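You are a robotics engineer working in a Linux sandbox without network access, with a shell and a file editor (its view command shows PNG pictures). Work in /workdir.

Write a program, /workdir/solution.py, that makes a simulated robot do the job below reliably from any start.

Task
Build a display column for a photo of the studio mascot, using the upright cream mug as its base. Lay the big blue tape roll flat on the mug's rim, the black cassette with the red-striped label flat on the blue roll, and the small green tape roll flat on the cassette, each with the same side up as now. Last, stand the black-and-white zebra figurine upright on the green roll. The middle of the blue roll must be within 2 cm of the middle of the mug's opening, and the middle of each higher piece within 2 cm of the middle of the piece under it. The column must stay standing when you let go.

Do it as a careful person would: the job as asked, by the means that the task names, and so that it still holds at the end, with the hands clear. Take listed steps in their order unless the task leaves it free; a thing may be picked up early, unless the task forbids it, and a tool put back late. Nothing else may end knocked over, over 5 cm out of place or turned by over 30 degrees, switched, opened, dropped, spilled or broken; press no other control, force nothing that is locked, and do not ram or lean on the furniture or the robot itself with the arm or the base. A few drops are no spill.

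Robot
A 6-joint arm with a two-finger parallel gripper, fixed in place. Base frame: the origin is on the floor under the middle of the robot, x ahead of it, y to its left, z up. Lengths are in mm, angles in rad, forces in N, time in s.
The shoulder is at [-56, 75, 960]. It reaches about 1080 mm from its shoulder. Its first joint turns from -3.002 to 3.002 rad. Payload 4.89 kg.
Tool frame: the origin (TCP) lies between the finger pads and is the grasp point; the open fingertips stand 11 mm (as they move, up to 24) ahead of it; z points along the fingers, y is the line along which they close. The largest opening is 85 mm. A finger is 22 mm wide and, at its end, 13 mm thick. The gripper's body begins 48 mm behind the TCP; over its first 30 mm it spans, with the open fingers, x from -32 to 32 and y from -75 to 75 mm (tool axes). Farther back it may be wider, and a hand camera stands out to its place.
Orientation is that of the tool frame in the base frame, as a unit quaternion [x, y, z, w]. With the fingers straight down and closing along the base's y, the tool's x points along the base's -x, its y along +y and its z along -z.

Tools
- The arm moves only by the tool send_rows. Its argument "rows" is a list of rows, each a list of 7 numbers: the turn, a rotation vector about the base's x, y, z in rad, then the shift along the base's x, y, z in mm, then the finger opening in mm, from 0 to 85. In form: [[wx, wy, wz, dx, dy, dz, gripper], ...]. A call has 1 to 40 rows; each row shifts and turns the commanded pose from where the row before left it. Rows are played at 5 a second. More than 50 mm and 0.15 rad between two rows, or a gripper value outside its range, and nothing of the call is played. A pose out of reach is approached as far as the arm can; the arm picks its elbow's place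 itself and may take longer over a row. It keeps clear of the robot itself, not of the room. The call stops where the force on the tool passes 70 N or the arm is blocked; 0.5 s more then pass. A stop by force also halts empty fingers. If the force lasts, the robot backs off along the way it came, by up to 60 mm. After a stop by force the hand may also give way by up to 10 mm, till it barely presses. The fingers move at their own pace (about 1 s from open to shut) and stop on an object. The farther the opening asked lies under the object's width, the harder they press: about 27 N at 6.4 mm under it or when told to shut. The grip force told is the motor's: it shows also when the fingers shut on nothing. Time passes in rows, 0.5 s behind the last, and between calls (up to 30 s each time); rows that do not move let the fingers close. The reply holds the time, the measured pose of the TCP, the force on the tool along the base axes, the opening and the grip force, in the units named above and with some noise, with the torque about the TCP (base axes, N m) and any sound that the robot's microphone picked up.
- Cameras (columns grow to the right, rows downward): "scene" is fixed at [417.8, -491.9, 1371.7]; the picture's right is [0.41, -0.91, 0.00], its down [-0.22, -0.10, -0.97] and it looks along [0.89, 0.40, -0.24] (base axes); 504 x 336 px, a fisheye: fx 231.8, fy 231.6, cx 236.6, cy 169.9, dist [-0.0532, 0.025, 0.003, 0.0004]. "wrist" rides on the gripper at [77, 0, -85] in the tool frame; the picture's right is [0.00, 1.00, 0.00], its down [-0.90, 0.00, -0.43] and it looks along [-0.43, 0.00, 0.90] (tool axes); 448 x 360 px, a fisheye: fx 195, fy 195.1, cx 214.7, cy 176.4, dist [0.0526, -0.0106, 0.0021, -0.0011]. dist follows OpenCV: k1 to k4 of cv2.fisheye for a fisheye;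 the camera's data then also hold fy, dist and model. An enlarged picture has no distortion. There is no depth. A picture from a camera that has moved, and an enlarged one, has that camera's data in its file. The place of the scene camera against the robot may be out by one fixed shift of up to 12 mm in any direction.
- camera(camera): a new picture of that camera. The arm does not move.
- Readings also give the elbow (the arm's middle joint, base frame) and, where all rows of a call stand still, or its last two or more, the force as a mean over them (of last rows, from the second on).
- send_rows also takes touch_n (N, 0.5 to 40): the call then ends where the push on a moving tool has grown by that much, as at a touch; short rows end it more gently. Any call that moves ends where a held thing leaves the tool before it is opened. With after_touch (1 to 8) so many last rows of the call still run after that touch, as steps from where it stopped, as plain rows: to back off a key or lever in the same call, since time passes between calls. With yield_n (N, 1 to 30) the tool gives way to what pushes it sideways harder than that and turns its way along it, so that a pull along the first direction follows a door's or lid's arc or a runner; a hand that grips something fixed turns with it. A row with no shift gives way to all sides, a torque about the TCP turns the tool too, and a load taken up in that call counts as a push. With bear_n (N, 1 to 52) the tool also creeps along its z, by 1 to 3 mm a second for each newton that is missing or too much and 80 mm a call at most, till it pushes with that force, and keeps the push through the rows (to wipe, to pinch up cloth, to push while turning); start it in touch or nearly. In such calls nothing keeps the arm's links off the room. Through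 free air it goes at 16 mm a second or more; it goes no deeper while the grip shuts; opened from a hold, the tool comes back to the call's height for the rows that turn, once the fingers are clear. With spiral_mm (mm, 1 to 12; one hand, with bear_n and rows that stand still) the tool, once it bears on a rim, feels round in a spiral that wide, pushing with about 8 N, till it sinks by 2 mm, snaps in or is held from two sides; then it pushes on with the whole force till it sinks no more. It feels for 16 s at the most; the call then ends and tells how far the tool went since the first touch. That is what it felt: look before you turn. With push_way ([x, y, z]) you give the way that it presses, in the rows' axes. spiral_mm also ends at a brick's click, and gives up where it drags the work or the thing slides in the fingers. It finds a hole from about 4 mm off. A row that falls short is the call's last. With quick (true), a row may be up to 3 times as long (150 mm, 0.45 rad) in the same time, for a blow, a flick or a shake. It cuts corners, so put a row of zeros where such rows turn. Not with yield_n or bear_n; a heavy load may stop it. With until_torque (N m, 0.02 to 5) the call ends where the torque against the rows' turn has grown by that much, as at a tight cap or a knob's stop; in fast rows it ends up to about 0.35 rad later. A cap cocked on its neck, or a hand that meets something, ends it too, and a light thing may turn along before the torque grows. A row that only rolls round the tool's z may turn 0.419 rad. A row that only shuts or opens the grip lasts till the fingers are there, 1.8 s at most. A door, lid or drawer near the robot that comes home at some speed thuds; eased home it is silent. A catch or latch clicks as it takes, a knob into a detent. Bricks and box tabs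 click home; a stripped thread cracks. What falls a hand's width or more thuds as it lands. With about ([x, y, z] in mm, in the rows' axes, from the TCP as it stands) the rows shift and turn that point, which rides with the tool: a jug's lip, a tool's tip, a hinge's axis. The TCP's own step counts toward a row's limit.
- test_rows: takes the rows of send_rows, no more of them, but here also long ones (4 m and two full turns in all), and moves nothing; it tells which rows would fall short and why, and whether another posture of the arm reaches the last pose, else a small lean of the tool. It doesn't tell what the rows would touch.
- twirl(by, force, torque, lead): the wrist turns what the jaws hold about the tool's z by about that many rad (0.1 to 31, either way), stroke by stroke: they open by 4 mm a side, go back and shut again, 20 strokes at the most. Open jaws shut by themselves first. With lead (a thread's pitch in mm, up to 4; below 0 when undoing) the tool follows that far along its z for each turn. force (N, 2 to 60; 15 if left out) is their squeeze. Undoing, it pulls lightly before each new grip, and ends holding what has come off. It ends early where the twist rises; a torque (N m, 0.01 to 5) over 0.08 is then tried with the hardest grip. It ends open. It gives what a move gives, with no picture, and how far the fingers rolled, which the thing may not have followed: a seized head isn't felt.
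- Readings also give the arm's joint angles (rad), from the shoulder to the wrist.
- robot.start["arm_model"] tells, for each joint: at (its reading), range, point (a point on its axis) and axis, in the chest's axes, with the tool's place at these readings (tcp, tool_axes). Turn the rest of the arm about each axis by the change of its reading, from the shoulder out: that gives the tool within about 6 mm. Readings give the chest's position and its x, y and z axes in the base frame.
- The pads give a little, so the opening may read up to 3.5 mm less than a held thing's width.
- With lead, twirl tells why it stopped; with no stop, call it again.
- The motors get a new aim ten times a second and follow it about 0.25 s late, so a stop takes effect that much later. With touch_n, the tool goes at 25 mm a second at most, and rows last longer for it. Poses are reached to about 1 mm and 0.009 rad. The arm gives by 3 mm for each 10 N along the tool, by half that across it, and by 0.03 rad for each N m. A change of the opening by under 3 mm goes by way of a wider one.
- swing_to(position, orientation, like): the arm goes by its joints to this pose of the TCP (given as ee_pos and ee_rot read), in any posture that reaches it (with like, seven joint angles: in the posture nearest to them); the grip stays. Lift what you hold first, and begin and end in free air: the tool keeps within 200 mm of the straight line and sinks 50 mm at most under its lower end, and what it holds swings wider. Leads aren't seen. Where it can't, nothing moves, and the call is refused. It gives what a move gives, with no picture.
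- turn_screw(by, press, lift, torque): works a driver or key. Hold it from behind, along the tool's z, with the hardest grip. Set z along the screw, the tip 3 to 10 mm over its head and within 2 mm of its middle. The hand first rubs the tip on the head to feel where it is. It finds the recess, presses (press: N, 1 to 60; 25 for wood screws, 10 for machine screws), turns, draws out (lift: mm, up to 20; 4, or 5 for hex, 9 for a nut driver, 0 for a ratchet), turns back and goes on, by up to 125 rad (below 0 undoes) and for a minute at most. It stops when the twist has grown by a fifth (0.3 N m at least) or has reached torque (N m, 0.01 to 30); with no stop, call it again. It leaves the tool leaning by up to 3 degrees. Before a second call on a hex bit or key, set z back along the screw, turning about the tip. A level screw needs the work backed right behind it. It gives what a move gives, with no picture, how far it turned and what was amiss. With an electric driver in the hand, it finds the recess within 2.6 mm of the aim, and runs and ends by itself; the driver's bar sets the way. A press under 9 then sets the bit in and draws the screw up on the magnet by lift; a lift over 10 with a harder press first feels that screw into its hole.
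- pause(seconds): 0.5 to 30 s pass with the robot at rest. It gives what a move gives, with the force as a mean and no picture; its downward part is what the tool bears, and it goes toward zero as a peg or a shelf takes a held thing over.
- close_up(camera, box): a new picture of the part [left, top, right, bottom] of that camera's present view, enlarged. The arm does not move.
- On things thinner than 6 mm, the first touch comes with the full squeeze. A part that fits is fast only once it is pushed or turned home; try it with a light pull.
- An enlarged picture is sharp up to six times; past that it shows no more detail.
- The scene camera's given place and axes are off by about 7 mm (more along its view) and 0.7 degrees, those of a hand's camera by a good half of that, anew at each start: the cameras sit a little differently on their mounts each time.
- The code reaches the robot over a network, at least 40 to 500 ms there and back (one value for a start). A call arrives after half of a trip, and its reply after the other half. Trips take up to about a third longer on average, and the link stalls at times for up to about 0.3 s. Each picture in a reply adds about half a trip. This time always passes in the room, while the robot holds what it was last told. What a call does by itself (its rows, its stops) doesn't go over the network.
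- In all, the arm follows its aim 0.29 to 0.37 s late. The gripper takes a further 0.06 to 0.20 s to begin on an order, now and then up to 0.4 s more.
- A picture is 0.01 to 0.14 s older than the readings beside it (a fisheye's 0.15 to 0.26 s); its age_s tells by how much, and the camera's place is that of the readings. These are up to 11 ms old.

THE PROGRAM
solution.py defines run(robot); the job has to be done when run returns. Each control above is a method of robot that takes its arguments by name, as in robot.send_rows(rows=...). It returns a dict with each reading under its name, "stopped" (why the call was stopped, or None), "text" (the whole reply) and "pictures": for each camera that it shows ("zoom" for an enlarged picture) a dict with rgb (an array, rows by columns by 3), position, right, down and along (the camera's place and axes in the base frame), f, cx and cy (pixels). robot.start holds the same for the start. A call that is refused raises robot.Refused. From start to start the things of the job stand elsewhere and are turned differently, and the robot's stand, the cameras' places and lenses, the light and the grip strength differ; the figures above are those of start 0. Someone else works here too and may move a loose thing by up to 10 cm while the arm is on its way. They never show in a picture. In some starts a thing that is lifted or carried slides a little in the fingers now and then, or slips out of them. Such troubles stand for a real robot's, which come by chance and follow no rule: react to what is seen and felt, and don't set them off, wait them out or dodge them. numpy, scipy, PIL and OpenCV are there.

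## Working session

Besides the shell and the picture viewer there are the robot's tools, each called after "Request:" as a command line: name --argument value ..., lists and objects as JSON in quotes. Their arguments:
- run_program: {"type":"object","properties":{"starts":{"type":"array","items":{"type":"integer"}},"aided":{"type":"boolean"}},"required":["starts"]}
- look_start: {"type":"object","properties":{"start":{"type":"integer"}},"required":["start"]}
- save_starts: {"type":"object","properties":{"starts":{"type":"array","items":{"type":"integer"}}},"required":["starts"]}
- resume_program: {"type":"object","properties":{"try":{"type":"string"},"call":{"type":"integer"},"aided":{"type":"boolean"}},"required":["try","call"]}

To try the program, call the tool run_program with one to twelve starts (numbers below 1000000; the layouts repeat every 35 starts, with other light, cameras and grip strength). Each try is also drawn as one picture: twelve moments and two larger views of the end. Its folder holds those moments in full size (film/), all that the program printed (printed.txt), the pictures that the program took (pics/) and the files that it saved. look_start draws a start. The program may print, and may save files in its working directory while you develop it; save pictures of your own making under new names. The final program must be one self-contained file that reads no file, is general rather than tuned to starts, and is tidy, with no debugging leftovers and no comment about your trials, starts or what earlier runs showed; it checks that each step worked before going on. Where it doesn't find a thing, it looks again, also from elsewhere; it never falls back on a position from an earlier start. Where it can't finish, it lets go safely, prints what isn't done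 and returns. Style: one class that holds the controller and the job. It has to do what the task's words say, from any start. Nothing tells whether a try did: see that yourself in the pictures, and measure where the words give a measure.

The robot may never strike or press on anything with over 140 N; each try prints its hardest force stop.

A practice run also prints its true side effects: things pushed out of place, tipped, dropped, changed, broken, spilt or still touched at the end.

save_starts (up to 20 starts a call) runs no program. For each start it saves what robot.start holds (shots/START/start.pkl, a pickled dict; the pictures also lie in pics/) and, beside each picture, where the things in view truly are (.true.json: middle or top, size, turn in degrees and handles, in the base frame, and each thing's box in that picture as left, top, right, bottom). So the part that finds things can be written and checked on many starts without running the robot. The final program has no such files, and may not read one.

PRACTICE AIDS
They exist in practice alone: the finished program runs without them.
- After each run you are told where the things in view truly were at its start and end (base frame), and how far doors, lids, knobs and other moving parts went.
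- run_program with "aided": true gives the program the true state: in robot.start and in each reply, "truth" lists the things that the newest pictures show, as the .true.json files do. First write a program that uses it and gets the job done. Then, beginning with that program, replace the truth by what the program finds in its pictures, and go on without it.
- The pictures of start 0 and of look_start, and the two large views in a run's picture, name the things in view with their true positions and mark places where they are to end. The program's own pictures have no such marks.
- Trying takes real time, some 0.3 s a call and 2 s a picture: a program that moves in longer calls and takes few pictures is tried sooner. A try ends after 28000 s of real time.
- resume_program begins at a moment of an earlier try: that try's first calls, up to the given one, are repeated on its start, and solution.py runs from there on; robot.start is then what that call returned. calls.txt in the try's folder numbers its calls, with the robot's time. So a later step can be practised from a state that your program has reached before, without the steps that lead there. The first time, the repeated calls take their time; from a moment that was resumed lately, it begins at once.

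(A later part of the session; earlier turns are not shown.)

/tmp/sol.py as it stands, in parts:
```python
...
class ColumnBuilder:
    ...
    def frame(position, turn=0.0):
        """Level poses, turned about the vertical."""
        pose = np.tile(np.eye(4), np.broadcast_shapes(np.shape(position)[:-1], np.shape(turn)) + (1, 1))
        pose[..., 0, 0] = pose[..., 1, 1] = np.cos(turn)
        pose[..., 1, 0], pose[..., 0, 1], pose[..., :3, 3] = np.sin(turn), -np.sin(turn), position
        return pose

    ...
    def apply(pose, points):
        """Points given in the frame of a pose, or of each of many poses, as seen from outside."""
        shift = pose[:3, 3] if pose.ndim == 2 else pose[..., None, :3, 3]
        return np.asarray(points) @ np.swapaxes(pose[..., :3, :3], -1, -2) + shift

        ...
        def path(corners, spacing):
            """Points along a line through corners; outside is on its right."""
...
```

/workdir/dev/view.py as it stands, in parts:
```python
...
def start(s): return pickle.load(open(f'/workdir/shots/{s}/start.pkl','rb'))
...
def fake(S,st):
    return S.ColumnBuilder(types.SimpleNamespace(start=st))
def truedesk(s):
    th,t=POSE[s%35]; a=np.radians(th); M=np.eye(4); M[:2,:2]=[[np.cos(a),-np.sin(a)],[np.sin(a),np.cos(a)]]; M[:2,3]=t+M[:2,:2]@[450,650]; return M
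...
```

Request:
run_program --starts '[368,375,376,377,378,379,380,381,382,383,384,385]' --aided false

```text
start 368: the program ran to its end; ended at 434 s after 203 calls; force stops 0; side effects: none; picture: runs/057_start368/film.png
truly, at the start (base frame, mm): masking tape middle [778.0, -56.0, 812.0], turned -135.0 degrees; mug middle [669.0, -159.0, 847.0], turned 111.0 degrees; cassette middle [902.0, -1.0, 804.0], turned -135.0 degrees; insulating tape middle [889.0, -225.0, 809.0], turned -148.0 degrees; zebra figurine middle [437.0, -741.0, 1056.0], turned -157.0 degrees
truly, at the end (base frame, mm): masking tape middle [675.0, -177.0, 907.0], turned -134.0 degrees; mug middle [669.0, -159.0, 847.0], turned 111.0 degrees; cassette middle [676.0, -178.0, 924.0], turned -120.0 degrees; insulating tape middle [675.0, -178.0, 938.0], turned -175.0 degrees; zebra figurine middle [677.0, -178.0, 991.0], turned -128.0 degrees
truly, parts that move: interface level dial turns from 0 (shut) to 270 (open) degrees: 130 at the start, 130 to 130 on the way, 130 at the end; piano c 2 key turns from 0 (shut) to 3 (open) degrees: -0 at the start, -0 to -0 on the way, -0 at the end; piano d 2 key turns from 0 (shut) to 3 (open) degrees: -0 at the start, -0 to -0 on the way, -0 at the end; piano e 2 key turns from 0 (shut) to 3 (open) degrees: -0 at the start, -0 to -0 on the way, -0 at the end; interface link button slides from 0 (shut) to 2 (open) mm: -0 at the start, -0 to -0 on the way, -0 at the end; interface cut button slides from 0 (shut) to 2 (open) mm: -0 at the start, -0 to -0 on the way, -0 at the end; recorder record button slides from 0 (shut) to 2 (open) mm: -0 at the start, -0 to -0 on the way, -0 at the end; interface 48v button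 slides from 0 (shut) to 2 (open) mm: -0 at the start, -0 to -0 on the way, -0 at the end
Trying again: the cassette was not between the fingers.
Trying again: the cassette slipped out of the fingers.
The column stands.

start 375: the program ran to its end; ended at 387 s after 187 calls; force stops 0; side effects: none; picture: runs/057_start375/film.png
truly, at the start (base frame, mm): masking tape middle [192.0, -626.0, 812.0], turned 69.0 degrees; mug middle [9.0, -627.0, 847.0], turned 10.0 degrees; cassette middle [389.0, -631.0, 804.0], turned 180.0 degrees; insulating tape middle [320.0, -911.0, 809.0], turned -172.0 degrees; zebra figurine middle [-515.0, -884.0, 1056.0], turned 158.0 degrees
truly, at the end (base frame, mm): masking tape middle [-10.0, -630.0, 907.0], turned 33.0 degrees; mug middle [9.0, -627.0, 847.0], turned 10.0 degrees; cassette middle [-11.0, -630.0, 924.0], turned 150.0 degrees; insulating tape middle [-11.0, -630.0, 938.0], turned 135.0 degrees; zebra figurine middle [-5.0, -633.0, 991.0], turned 139.0 degrees
truly, parts that move: recorder record button slides from 0 (shut) to 2 (open) mm: -0 at the start, -0 to -0 on the way, -0 at the end; recorder play button slides from 0 (shut) to 2 (open) mm: -0 at the start, -0 to -0 on the way, -0 at the end; recorder check button slides from 0 (shut) to 2 (open) mm: -0 at the start, -0 to -0 on the way, -0 at the end; recorder new button slides from 0 (shut) to 2 (open) mm: -0 at the start, -0 to -0 on the way, -0 at the end; recorder power button slides from 0 (shut) to 2 (open) mm: -0 at the start, -0 to -0 on the way, -0 at the end; interface link button slides from 0 (shut) to 2 (open) mm: -0 at the start, -0 to -0 on the way, -0 at the end; interface cut button slides from 0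 (shut) to 2 (open) mm: -0 at the start, -0 to -0 on the way, -0 at the end; interface level dial turns from 0 (shut) to 270 (open) degrees: 130 at the start, 130 to 130 on the way, 130 at the end
The column stands.

start 376: the program ran to its end; ended at 387 s after 191 calls; force stops 0; side effects: none; picture: runs/057_start376/film.png
truly, at the start (base frame, mm): masking tape middle [663.0, -23.0, 812.0], turned 137.0 degrees; mug middle [531.0, -128.0, 847.0], turned 179.0 degrees; cassette middle [816.0, 11.0, 804.0], turned -135.0 degrees; insulating tape middle [746.0, -145.0, 809.0], turned -28.0 degrees; zebra figurine middle [331.0, -706.0, 1056.0], turned -157.0 degrees; wooden shim middle [693.0, -360.0, 973.0], turned -149.0 degrees
truly, at the end (base frame, mm): masking tape middle [550.0, -129.0, 907.0], turned 107.0 degrees; mug middle [531.0, -128.0, 847.0], turned 179.0 degrees; cassette middle [551.0, -129.0, 924.0], turned -159.0 degrees; insulating tape middle [550.0, -130.0, 938.0], turned -42.0 degrees; zebra figurine middle [548.0, -124.0, 991.0], turned -97.0 degrees
truly, parts that move: interface level dial turns from 0 (shut) to 270 (open) degrees: 130 at the start, 130 to 130 on the way, 130 at the end; piano c 2 key turns from 0 (shut) to 3 (open) degrees: -0 at the start, -0 to -0 on the way, -0 at the end; piano d 2 key turns from 0 (shut) to 3 (open) degrees: -0 at the start, -0 to -0 on the way, -0 at the end; piano e 2 key turns from 0 (shut) to 3 (open) degrees: -0 at the start, -0 to -0 on the way, -0 at the end; interface link button slides from 0 (shut) to 2 (open) mm: -0 at the start, -0 to -0 on the way, -0 at the end; interface cut button slides from 0 (shut) to 2 (open) mm: -0 at the start, -0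 to -0 on the way, -0 at the end; interface 48v button slides from 0 (shut) to 2 (open) mm: -0 at the start, -0 to -0 on the way, -0 at the end; interface mute button slides from 0 (shut) to 2 (open) mm: -0 at the start, -0 to -0 on the way, -0 at the end
Trying again: the green roll slipped out of the fingers.
The column stands.

start 377: the program ran to its end; ended at 421 s after 172 calls; force stops 0; side effects: none; picture: runs/057_start377/film.png
truly, at the start (base frame, mm): masking tape middle [459.0, 427.0, 812.0], turned 50.0 degrees; mug middle [554.0, 313.0, 847.0], turned 154.0 degrees; cassette middle [352.0, 604.0, 804.0], turned -45.0 degrees; insulating tape middle [691.0, 647.0, 809.0], turned -20.0 degrees; alt key middle [689.0, 214.0, 807.0], slid to -0.0 (shut 0.0, open 2.0); fn key middle [673.0, 231.0, 807.0], slid to -0.0 (shut 0.0, open 2.0); space bar middle [737.0, 164.0, 807.0], slid to -0.0 (shut 0.0, open 2.0); ctrl key middle [657.0, 248.0, 807.0], slid to -0.0 (shut 0.0, open 2.0); x key middle [710.0, 218.0, 809.0], slid to -0.0 (shut 0.0, open 2.0); shift key middle [677.0, 254.0, 809.0], slid to -0.0 (shut 0.0, open 2.0); s key middle [717.0, 238.0, 810.0], slid to -0.0 (shut 0.0, open 2.0); alt key middle [785.0, 113.0, 807.0], slid to -0.0 (shut 0.0, open 2.0); caps key middle [686.0, 270.0, 810.0], slid to -0.0 (shut 0.0, open 2.0); menu key middle [801.0, 96.0, 807.0], slid to -0.0 (shut 0.0, open 2.0); dot key middle [800.0, 124.0, 809.0], slid to -0.0 (shut 0.0, open 2.0); tab key middle [698.0, 284.0, 812.0], slid to -0.0 (shut 0.0, open 2.0)
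truly, at the end (base frame, mm): masking tape middle [570.0, 305.0, 907.0], turned 11.0 degrees; mug middle [554.0, 313.0, 847.0], turned 154.0 degrees; cassette middle [571.0, 304.0, 924.0], turned -100.0 degrees; insulating tape middle [571.0, 305.0, 938.0], turned -66.0 degrees; zebra figurine middle [566.0, 310.0, 991.0], turned -32.0 degrees
truly, parts that move: alt key slides from 0 (shut) to 2 (open) mm: -0 at the start, -0 to -0 on the way, -0 at the end; fn key slides from 0 (shut) to 2 (open) mm: -0 at the start, -0 to -0 on the way, -0 at the end; space bar slides from 0 (shut) to 2 (open) mm: -0 at the start, -0 to -0 on the way, -0 at the end; ctrl key slides from 0 (shut) to 2 (open) mm: -0 at the start, -0 to -0 on the way, -0 at the end; x key slides from 0 (shut) to 2 (open) mm: -0 at the start, -0 to -0 on the way, -0 at the end; shift key slides from 0 (shut) to 2 (open) mm: -0 at the start, -0 to -0 on the way, -0 at the end; s key slides from 0 (shut) to 2 (open) mm: -0 at the start, -0 to -0 on the way, -0 at the end; caps key slides from 0 (shut) to 2 (open) mm: -0 at the start, -0 to -0 on the way, -0 at the end
The column stands.

start 378: the program ran to its end; ended at 309 s after 158 calls; force stops 0; side effects: none; picture: runs/057_start378/film.png
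truly, at the start (base frame, mm): masking tape middle [720.0, 24.0, 812.0], turned 115.0 degrees; mug middle [606.0, -86.0, 847.0], turned -76.0 degrees; cassette middle [846.0, 105.0, 804.0], turned -135.0 degrees; insulating tape middle [909.0, 32.0, 809.0], turned 106.0 degrees; zebra figurine middle [367.0, -671.0, 1056.0], turned -157.0 degrees
truly, at the end (base frame, mm): masking tape middle [603.0, -69.0, 907.0], turned 77.0 degrees; mug middle [606.0, -86.0, 847.0], turned -76.0 degrees; cassette middle [603.0, -69.0, 924.0], turned -110.0 degrees; insulating tape middle [604.0, -69.0, 938.0], turned 93.0 degrees; zebra figurine middle [606.0, -63.0, 991.0], turned -100.0 degrees
truly, parts that move: interface level dial turns from 0 (shut) to 270 (open) degrees: 130 at the start, 130 to 130 on the way, 130 at the end; piano c 2 key turns from 0 (shut) to 3 (open) degrees: -0 at the start, -0 to -0 on the way, -0 at the end; piano d 2 key turns from 0 (shut) to 3 (open) degrees: -0 at the start, -0 to -0 on the way, -0 at the end; piano e 2 key turns from 0 (shut) to 3 (open) degrees: -0 at the start, -0 to -0 on the way, -0 at the end; interface link button slides from 0 (shut) to 2 (open) mm: -0 at the start, -0 to -0 on the way, -0 at the end; interface cut button slides from 0 (shut) to 2 (open) mm: -0 at the start, -0 to -0 on the way, -0 at the end; interface 48v button slides from 0 (shut) to 2 (open) mm: -0 at the start, -0 to -0 on the way, -0 at the end; interface mute button slides from 0 (shut) to 2 (open) mm: -0 at the start, -0 to -0 on the way, -0 at the end
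The column stands.

start 379: the program ran to its end; ended at 307 s after 133 calls; force stops 0; side effects: none; picture: runs/057_start379/film.png
truly, at the start (base frame, mm): masking tape middle [355.0, -457.0, 812.0], turned 78.0 degrees; mug middle [371.0, -638.0, 847.0], turned -111.0 degrees; cassette middle [483.0, -412.0, 804.0], turned -90.0 degrees; insulating tape middle [636.0, -392.0, 809.0], turned 70.0 degrees; zebra figurine middle [633.0, -1165.0, 1056.0], turned -112.0 degrees; pocket tuner middle [661.0, -274.0, 1013.0], turned -59.0 degrees; jack adapter middle [614.0, -200.0, 1000.0], turned -60.0 degrees; jack adapter middle [605.0, -187.0, 1000.0], turned -65.0 degrees; jack adapter middle [592.0, -167.0, 1000.0], turned -58.0 degrees; wooden wedge middle [701.0, -381.0, 1006.0], turned -130.0 degrees; concrete block middle [743.0, -231.0, 1018.0], turned -62.0 degrees; recorder record button middle [521.0, -208.0, 875.0], slid to -0.0 (shut 0.0, open 2.0); recorder play button middle [518.0, -190.0, 875.0], slid to -0.0 (shut 0.0, open 2.0); active speaker middle [788.0, -230.0, 1184.0], turned -68.0 degrees; recorder check button middle [514.0, -172.0, 875.0], slid to -0.0 (shut 0.0, open 2.0); recorder new button middle [510.0, -154.0, 875.0], slid to -0.0 (shut 0.0, open 2.0)
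truly, at the end (base frame, mm): masking tape middle [377.0, -621.0, 907.0], turned 77.0 degrees; mug middle [371.0, -638.0, 847.0], turned -111.0 degrees; cassette middle [377.0, -622.0, 924.0], turned -170.0 degrees; insulating tape middle [378.0, -621.0, 938.0], turned 36.0 degrees; zebra figurine middle [633.0, -1165.0, 1056.0], turned -112.0 degrees; jack adapter middle [592.0, -167.0, 1000.0], turned -58.0 degrees; jack adapter middle [605.0, -187.0, 1000.0], turned -65.0 degrees; passive speaker middle [753.0, -221.0, 1411.0], turned -64.0 degrees; jack adapter middle [614.0, -200.0, 1000.0], turned -60.0 degrees; active speaker middle [788.0, -230.0, 1184.0], turned -68.0 degrees; recorder power button middle [506.0, -136.0, 875.0], slid to -0.0 (shut 0.0, open 2.0)
truly, parts that move: recorder record button slides from 0 (shut) to 2 (open) mm: -0 at the start, -0 to -0 on the way, -0 at the end; recorder play button slides from 0 (shut) to 2 (open) mm: -0 at the start, -0 to -0 on the way, -0 at the end; recorder check button slides from 0 (shut) to 2 (open) mm: -0 at the start, -0 to -0 on the way, -0 at the end; recorder new button slides from 0 (shut) to 2 (open) mm: -0 at the start, -0 to -0 on the way, -0 at the end; recorder power button slides from 0 (shut) to 2 (open) mm: -0 at the start, -0 to -0 on the way, -0 at the end; interface link button slides from 0 (shut) to 2 (open) mm: -0 at the start, -0 to -0 on the way, -0 at the end; interface level dial turns from 0 (shut) to 270 (open) degrees: 130 at the start, 130 to 130 on the way, 130 at the end; piano c 2 key turns from 0 (shut) to 3 (open) degrees: -0 at the start, -0 to -0 on the way, -0 at the end
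Stopped: the zebra is out of the arm's reach, 1305 mm from the shoulder.
Not done: zebra not on the column.

start 380: the program ran to its end; ended at 466 s after 214 calls; force stops 0; side effects: none; picture: runs/057_start380/film.png
truly, at the start (base frame, mm): masking tape middle [614.0, 281.0, 812.0], turned 49.0 degrees; mug middle [655.0, 121.0, 847.0], turned -167.0 degrees; cassette middle [657.0, 449.0, 804.0], turned -90.0 degrees; insulating tape middle [915.0, 245.0, 809.0], turned 84.0 degrees; zebra figurine middle [883.0, -415.0, 1056.0], turned -112.0 degrees; piano c 2 key middle [592.0, 252.0, 730.0], turned to -0.0 degrees (shut 0.0, open 3.0); piano d 2 key middle [593.0, 228.0, 731.0], turned to -0.0 degrees (shut 0.0, open 3.0); piano e 2 key middle [592.0, 203.0, 730.0], turned to -0.0 degrees (shut 0.0, open 3.0); piano f 2 key middle [591.0, 181.0, 730.0], turned to -0.0 degrees (shut 0.0, open 3.0); piano g 2 key middle [592.0, 157.0, 730.0], turned to -0.0 degrees (shut 0.0, open 3.0); piano a 2 key middle [592.0, 133.0, 730.0], turned to -0.0 degrees (shut 0.0, open 3.0); piano b 2 key middle [591.0, 109.0, 730.0], turned to -0.0 degrees (shut 0.0, open 3.0); piano c 3 key middle [592.0, 87.0, 730.0], turned to -0.0 degrees (shut 0.0, open 3.0); ctrl key middle [640.0, 10.0, 807.0], slid to -0.0 (shut 0.0, open 2.0)
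truly, at the end (base frame, mm): masking tape middle [673.0, 125.0, 907.0], turned 30.0 degrees; mug middle [655.0, 121.0, 847.0], turned -167.0 degrees; cassette middle [674.0, 123.0, 924.0], turned -130.0 degrees; insulating tape middle [676.0, 123.0, 938.0], turned 62.0 degrees; zebra figurine middle [674.0, 129.0, 991.0], turned -68.0 degrees
truly, parts that move: piano c 2 key turns from 0 (shut) to 3 (open) degrees: -0 at the start, -0 to -0 on the way, -0 at the end; piano d 2 key turns from 0 (shut) to 3 (open) degrees: -0 at the start, -0 to -0 on the way, -0 at the end; piano e 2 key turns from 0 (shut) to 3 (open) degrees: -0 at the start, -0 to -0 on the way, -0 at the end; piano f 2 key turns from 0 (shut) to 3 (open) degrees: -0 at the start, -0 to -0 on the way, -0 at the end; piano g 2 key turns from 0 (shut) to 3 (open) degrees: -0 at the start, -0 to -0 on the way, -0 at the end; piano a 2 key turns from 0 (shut) to 3 (open) degrees: -0 at the start, -0 to -0 on the way, -0 at the end; piano b 2 key turns from 0 (shut) to 3 (open) degrees: -0 at the start, -0 to -0 on the way, -0 at the end; piano c 3 key turns from 0 (shut) to 3 (open) degrees: -0 at the start, -0 to -0 on the way, -0 at the end
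Trying again: the green roll slipped out of the fingers.
The column stands.

start 381: the program ran to its end; ended at 418 s after 211 calls; force stops 0; side effects: none; picture: runs/057_start381/film.png
truly, at the start (base frame, mm): masking tape middle [651.0, -105.0, 812.0], turned 45.0 degrees; mug middle [589.0, -219.0, 847.0], turned -49.0 degrees; cassette middle [745.0, 64.0, 804.0], turned -135.0 degrees; insulating tape middle [911.0, -82.0, 809.0], turned -15.0 degrees; zebra figurine middle [367.0, -742.0, 1056.0], turned -157.0 degrees
truly, at the end (base frame, mm): masking tape middle [578.0, -205.0, 907.0], turned 19.0 degrees; mug middle [589.0, -219.0, 847.0], turned -50.0 degrees; cassette middle [577.0, -206.0, 924.0], turned -180.0 degrees; insulating tape middle [577.0, -205.0, 938.0], turned -62.0 degrees; zebra figurine middle [579.0, -198.0, 991.0], turned -109.0 degrees
truly, parts that move: interface level dial turns from 0 (shut) to 270 (open) degrees: 130 at the start, 130 to 130 on the way, 130 at the end; piano c 2 key turns from 0 (shut) to 3 (open) degrees: -0 at the start, -0 to -0 on the way, -0 at the end; piano d 2 key turns from 0 (shut) to 3 (open) degrees: -0 at the start, -0 to -0 on the way, -0 at the end; piano e 2 key turns from 0 (shut) to 3 (open) degrees: -0 at the start, -0 to -0 on the way, -0 at the end; interface link button slides from 0 (shut) to 2 (open) mm: -0 at the start, -0 to -0 on the way, -0 at the end; interface cut button slides from 0 (shut) to 2 (open) mm: -0 at the start, -0 to -0 on the way, -0 at the end; interface 48v button slides from 0 (shut) to 2 (open) mm: -0 at the start, -0 to -0 on the way, -0 at the end; interface mute button slides from 0 (shut) to 2 (open) mm: -0 at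 the start, -0 to -0 on the way, -0 at the end
Trying again: the blue roll was not between the fingers.
Trying again: the cassette slipped out of the fingers.
Trying again: the cassette slipped out of the fingers.
The column stands.

start 382: the program ran to its end; ended at 357 s after 156 calls; force stops 0; side effects: none; picture: runs/057_start382/film.png
truly, at the start (base frame, mm): masking tape middle [516.0, 459.0, 812.0], turned -157.0 degrees; mug middle [553.0, 280.0, 847.0], turned 115.0 degrees; cassette middle [538.0, 618.0, 804.0], turned -90.0 degrees; insulating tape middle [740.0, 530.0, 809.0], turned 131.0 degrees; zebra figurine middle [784.0, -265.0, 1056.0], turned -112.0 degrees
truly, at the end (base frame, mm): masking tape middle [560.0, 264.0, 907.0], turned -167.0 degrees; mug middle [553.0, 280.0, 847.0], turned 115.0 degrees; cassette middle [561.0, 265.0, 924.0], turned -80.0 degrees; insulating tape middle [559.0, 265.0, 938.0], turned 93.0 degrees; zebra figurine middle [558.0, 272.0, 991.0], turned -61.0 degrees
truly, parts that move: interface level dial turns from 0 (shut) to 270 (open) degrees: 130 at the start, 130 to 130 on the way, 130 at the end; piano d 2 key turns from 0 (shut) to 3 (open) degrees: -0 at the start, -0 to -0 on the way, -0 at the end; piano e 2 key turns from 0 (shut) to 3 (open) degrees: -0 at the start, -0 to -0 on the way, -0 at the end; piano f 2 key turns from 0 (shut) to 3 (open) degrees: -0 at the start, -0 to -0 on the way, -0 at the end; interface link button slides from 0 (shut) to 2 (open) mm: -0 at the start, -0 to -0 on the way, -0 at the end; interface cut button slides from 0 (shut) to 2 (open) mm: -0 at the start, -0 to -0 on the way, -0 at the end; recorder record button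 slides from 0 (shut) to 2 (open) mm: -0 at the start, -0 to -0 on the way, -0 at the end; interface 48v button slides from 0 (shut) to 2 (open) mm: -0 at the start, -0 to -0 on the way, -0 at the end
The column stands.

start 383: the program ran to its end; ended at 342 s after 172 calls; force stops 0; side effects: none; picture: runs/057_start383/film.png
truly, at the start (base frame, mm): masking tape middle [460.0, -233.0, 812.0], turned -135.0 degrees; mug middle [357.0, -324.0, 847.0], turned 53.0 degrees; cassette middle [593.0, -123.0, 804.0], turned -135.0 degrees; insulating tape middle [713.0, -283.0, 809.0], turned 54.0 degrees
truly, at the end (base frame, mm): masking tape middle [345.0, -337.0, 907.0], turned -173.0 degrees; mug middle [357.0, -324.0, 847.0], turned 53.0 degrees; cassette middle [344.0, -338.0, 924.0], turned 160.0 degrees; insulating tape middle [344.0, -337.0, 938.0], turned 2.0 degrees; zebra figurine middle [351.0, -340.0, 991.0], turned 160.0 degrees
truly, parts that move: interface level dial turns from 0 (shut) to 270 (open) degrees: 130 at the start, 130 to 130 on the way, 130 at the end; piano c 2 key turns from 0 (shut) to 3 (open) degrees: -0 at the start, -0 to -0 on the way, -0 at the end; piano d 2 key turns from 0 (shut) to 3 (open) degrees: -0 at the start, -0 to -0 on the way, -0 at the end; interface output button slides from 0 (shut) to 2 (open) mm: -0 at the start, -0 to -0 on the way, -0 at the end; interface link button slides from 0 (shut) to 2 (open) mm: -0 at the start, -0 to -0 on the way, -0 at the end; interface cut button slides from 0 (shut) to 2 (open) mm: -0 at the start, -0 to -0 on the way, -0 at the end; interface 48v button slides from 0 (shut) to 2 (open) mm: -0 at the start, -0 to -0 on the way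, -0 at the end; recorder record button slides from 0 (shut) to 2 (open) mm: -0 at the start, -0 to -0 on the way, -0 at the end
The column stands.

start 384: the program ran to its end; ended at 458 s after 184 calls; force stops 0; side effects: none; picture: runs/057_start384/film.png
truly, at the start (base frame, mm): masking tape middle [241.0, 509.0, 812.0], turned -136.0 degrees; mug middle [343.0, 408.0, 847.0], turned -82.0 degrees; cassette middle [97.0, 689.0, 804.0], turned -45.0 degrees; insulating tape middle [427.0, 668.0, 809.0], turned 4.0 degrees; zebra figurine middle [918.0, 190.0, 1056.0], turned -67.0 degrees
truly, at the end (base frame, mm): masking tape middle [341.0, 426.0, 907.0], turned 173.0 degrees; mug middle [343.0, 408.0, 847.0], turned -82.0 degrees; cassette middle [342.0, 426.0, 924.0], turned -50.0 degrees; insulating tape middle [341.0, 425.0, 938.0], turned -55.0 degrees; zebra figurine middle [335.0, 430.0, 991.0], turned -30.0 degrees
truly, parts that move: recorder record button slides from 0 (shut) to 2 (open) mm: -0 at the start, -0 to -0 on the way, -0 at the end; recorder play button slides from 0 (shut) to 2 (open) mm: -0 at the start, -0 to -0 on the way, -0 at the end; recorder check button slides from 0 (shut) to 2 (open) mm: -0 at the start, -0 to -0 on the way, -0 at the end; interface level dial turns from 0 (shut) to 270 (open) degrees: 130 at the start, 130 to 130 on the way, 130 at the end; interface link button slides from 0 (shut) to 2 (open) mm: -0 at the start, -0 to -0 on the way, -0 at the end; interface cut button slides from 0 (shut) to 2 (open) mm: -0 at the start, -0 to -0 on the way, -0 at the end; interface 48v button slides from 0 (shut) to 2 (open) mm: -0 at the start, -0 to -0 on the way, -0 at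 the end; interface mute button slides from 0 (shut) to 2 (open) mm: -0 at the start, -0 to -0 on the way, -0 at the end
The column stands.

start 385: the program ran to its end; ended at 392 s after 165 calls; force stops 0; side effects: none; picture: runs/057_start385/film.png
truly, at the start (base frame, mm): masking tape middle [512.0, 324.0, 812.0], turned 163.0 degrees; mug middle [552.0, 143.0, 847.0], turned 124.0 degrees; cassette middle [544.0, 517.0, 804.0], turned -90.0 degrees; insulating tape middle [820.0, 365.0, 809.0], turned 70.0 degrees; zebra figurine middle [783.0, -415.0, 1056.0], turned -112.0 degrees; controller trim a knob middle [694.0, -37.0, 869.0], turned to 135.0 degrees (shut 0.0, open 270.0); wooden shim middle [795.0, 85.0, 973.0], turned -104.0 degrees; controller phones knob middle [700.0, -119.0, 875.0], turned to 0.0 degrees (shut 0.0, open 270.0); caps key middle [576.0, 5.0, 810.0], slid to -0.0 (shut 0.0, open 2.0); tab key middle [594.0, 7.0, 812.0], slid to -0.0 (shut 0.0, open 2.0); q key middle [594.0, -16.0, 812.0], slid to -0.0 (shut 0.0, open 2.0); a key middle [575.0, -21.0, 810.0], slid to -0.0 (shut 0.0, open 2.0); shift key middle [558.0, 1.0, 809.0], slid to -0.0 (shut 0.0, open 2.0); 1 key middle [612.0, -8.0, 814.0], slid to -0.0 (shut 0.0, open 2.0); tick key middle [612.0, 11.0, 814.0], slid to -0.0 (shut 0.0, open 2.0); w key middle [593.0, -35.0, 812.0], slid to -0.0 (shut 0.0, open 2.0)
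truly, at the end (base frame, mm): masking tape middle [563.0, 127.0, 907.0], turned 134.0 degrees; mug middle [552.0, 143.0, 847.0], turned 124.0 degrees; cassette middle [563.0, 127.0, 924.0], turned -150.0 degrees; insulating tape middle [563.0, 127.0, 938.0], turned 22.0 degrees; zebra figurine middle [561.0, 135.0, 991.0], turned -80.0 degrees
truly, parts that move: controller trim a knob turns from 0 (shut) to 270 (open) degrees: 135 at the start, 135 to 135 on the way, 135 at the end; controller phones knob turns from 0 (shut) to 270 (open) degrees: 0 at the start, 0 to 0 on the way, 0 at the end; caps key slides from 0 (shut) to 2 (open) mm: -0 at the start, -0 to -0 on the way, -0 at the end; tab key slides from 0 (shut) to 2 (open) mm: -0 at the start, -0 to -0 on the way, -0 at the end; q key slides from 0 (shut) to 2 (open) mm: -0 at the start, -0 to -0 on the way, -0 at the end; a key slides from 0 (shut) to 2 (open) mm: -0 at the start, -0 to -0 on the way, -0 at the end; shift key slides from 0 (shut) to 2 (open) mm: -0 at the start, -0 to -0 on the way, -0 at the end; 1 key slides from 0 (shut) to 2 (open) mm: -0 at the start, -0 to -0 on the way, -0 at the end
The column stands.
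```

```bash
cd /workdir/dev && cat > /tmp/dist.py <<'E'
import sys; sys.path.insert(0,'/workdir/dev')
from dry import *
out=[]
for s in range(35):
    b=fake(S,start(s)); D=truedesk(s); Z=D@b.frame([328,-1077,1013],np.radians(68))
    out.append((round(np.linalg.norm(Z[:3,3]-b.base)),s,b.apply(np.linalg.inv(D),b.base).round()))
for o in sorted(out)[-12:]: print(o)
E
python3 /tmp/dist.py
```

```text
(1058, 25, array([-551., -490.,  960.]))
(1059, 17, array([-551., -489.,  960.]))
(1082, 27, array([-509., -393.,  960.]))
(1096, 19, array([-491., -350.,  960.]))
(1104, 21, array([-341., -200.,  960.]))
(1142, 8, array([-558., -358.,  960.]))
(1175, 2, array([-391., -149.,  960.]))
(1269, 1, array([-340.,    0.,  960.]))
(1269, 13, array([-341.,    0.,  960.]))
(1289, 6, array([-458.,  -57.,  960.]))
(1308, 29, array([-240.,  100.,  960.]))
(1369, 22, array([-459.,   42.,  960.]))
```

View /workdir/runs/057_start379/film.png

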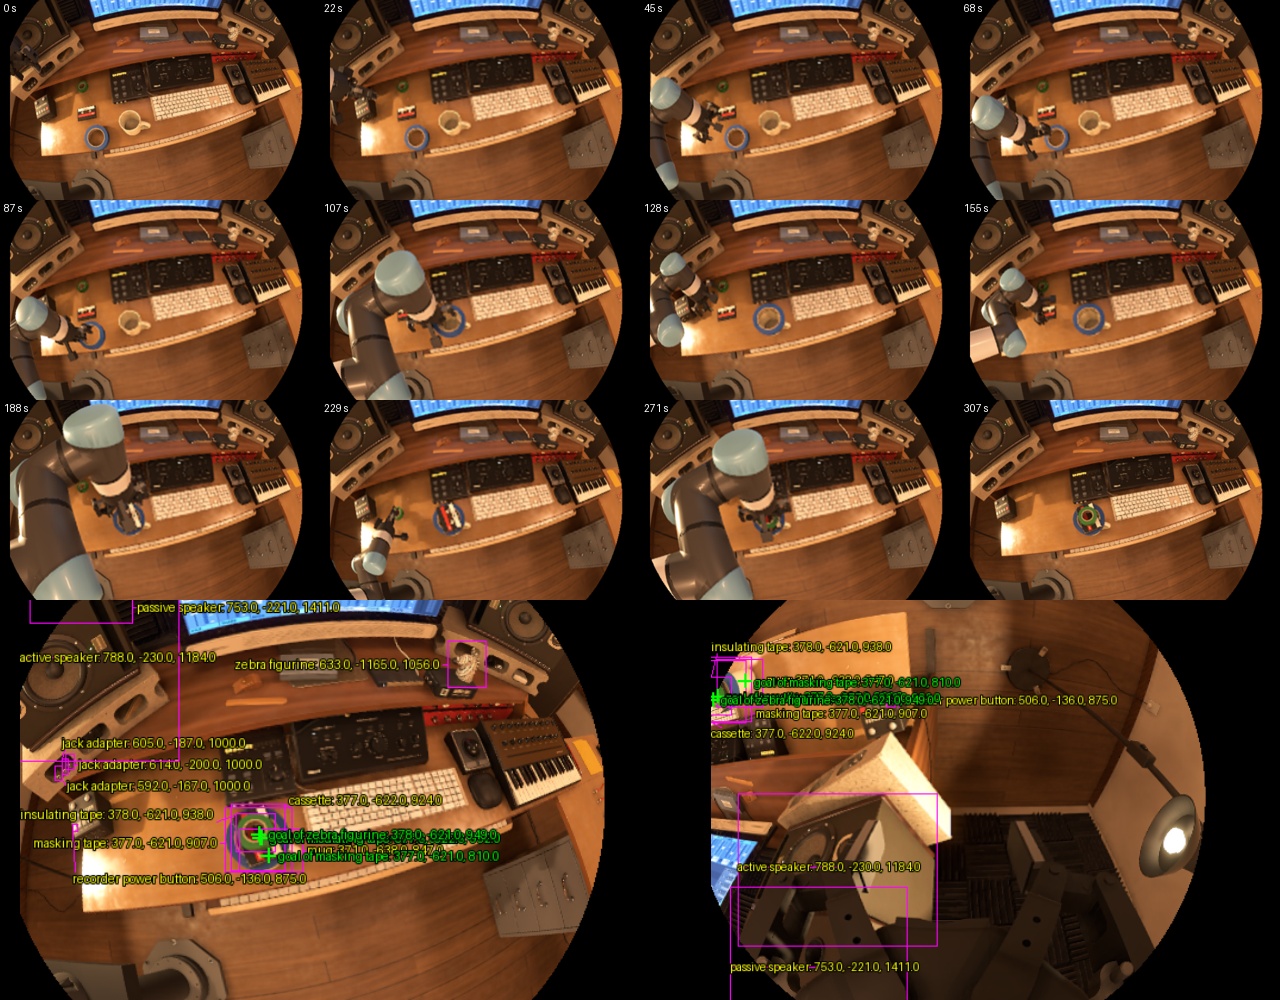

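```bash
cd /workdir/dev && (OMP_NUM_THREADS=1 OPENBLAS_NUM_THREADS=1 nohup python3 mc.py green 100 42 > /tmp/mc_green.txt 2>&1 &) ; sleep 1; echo ok
```

```text
ok
```

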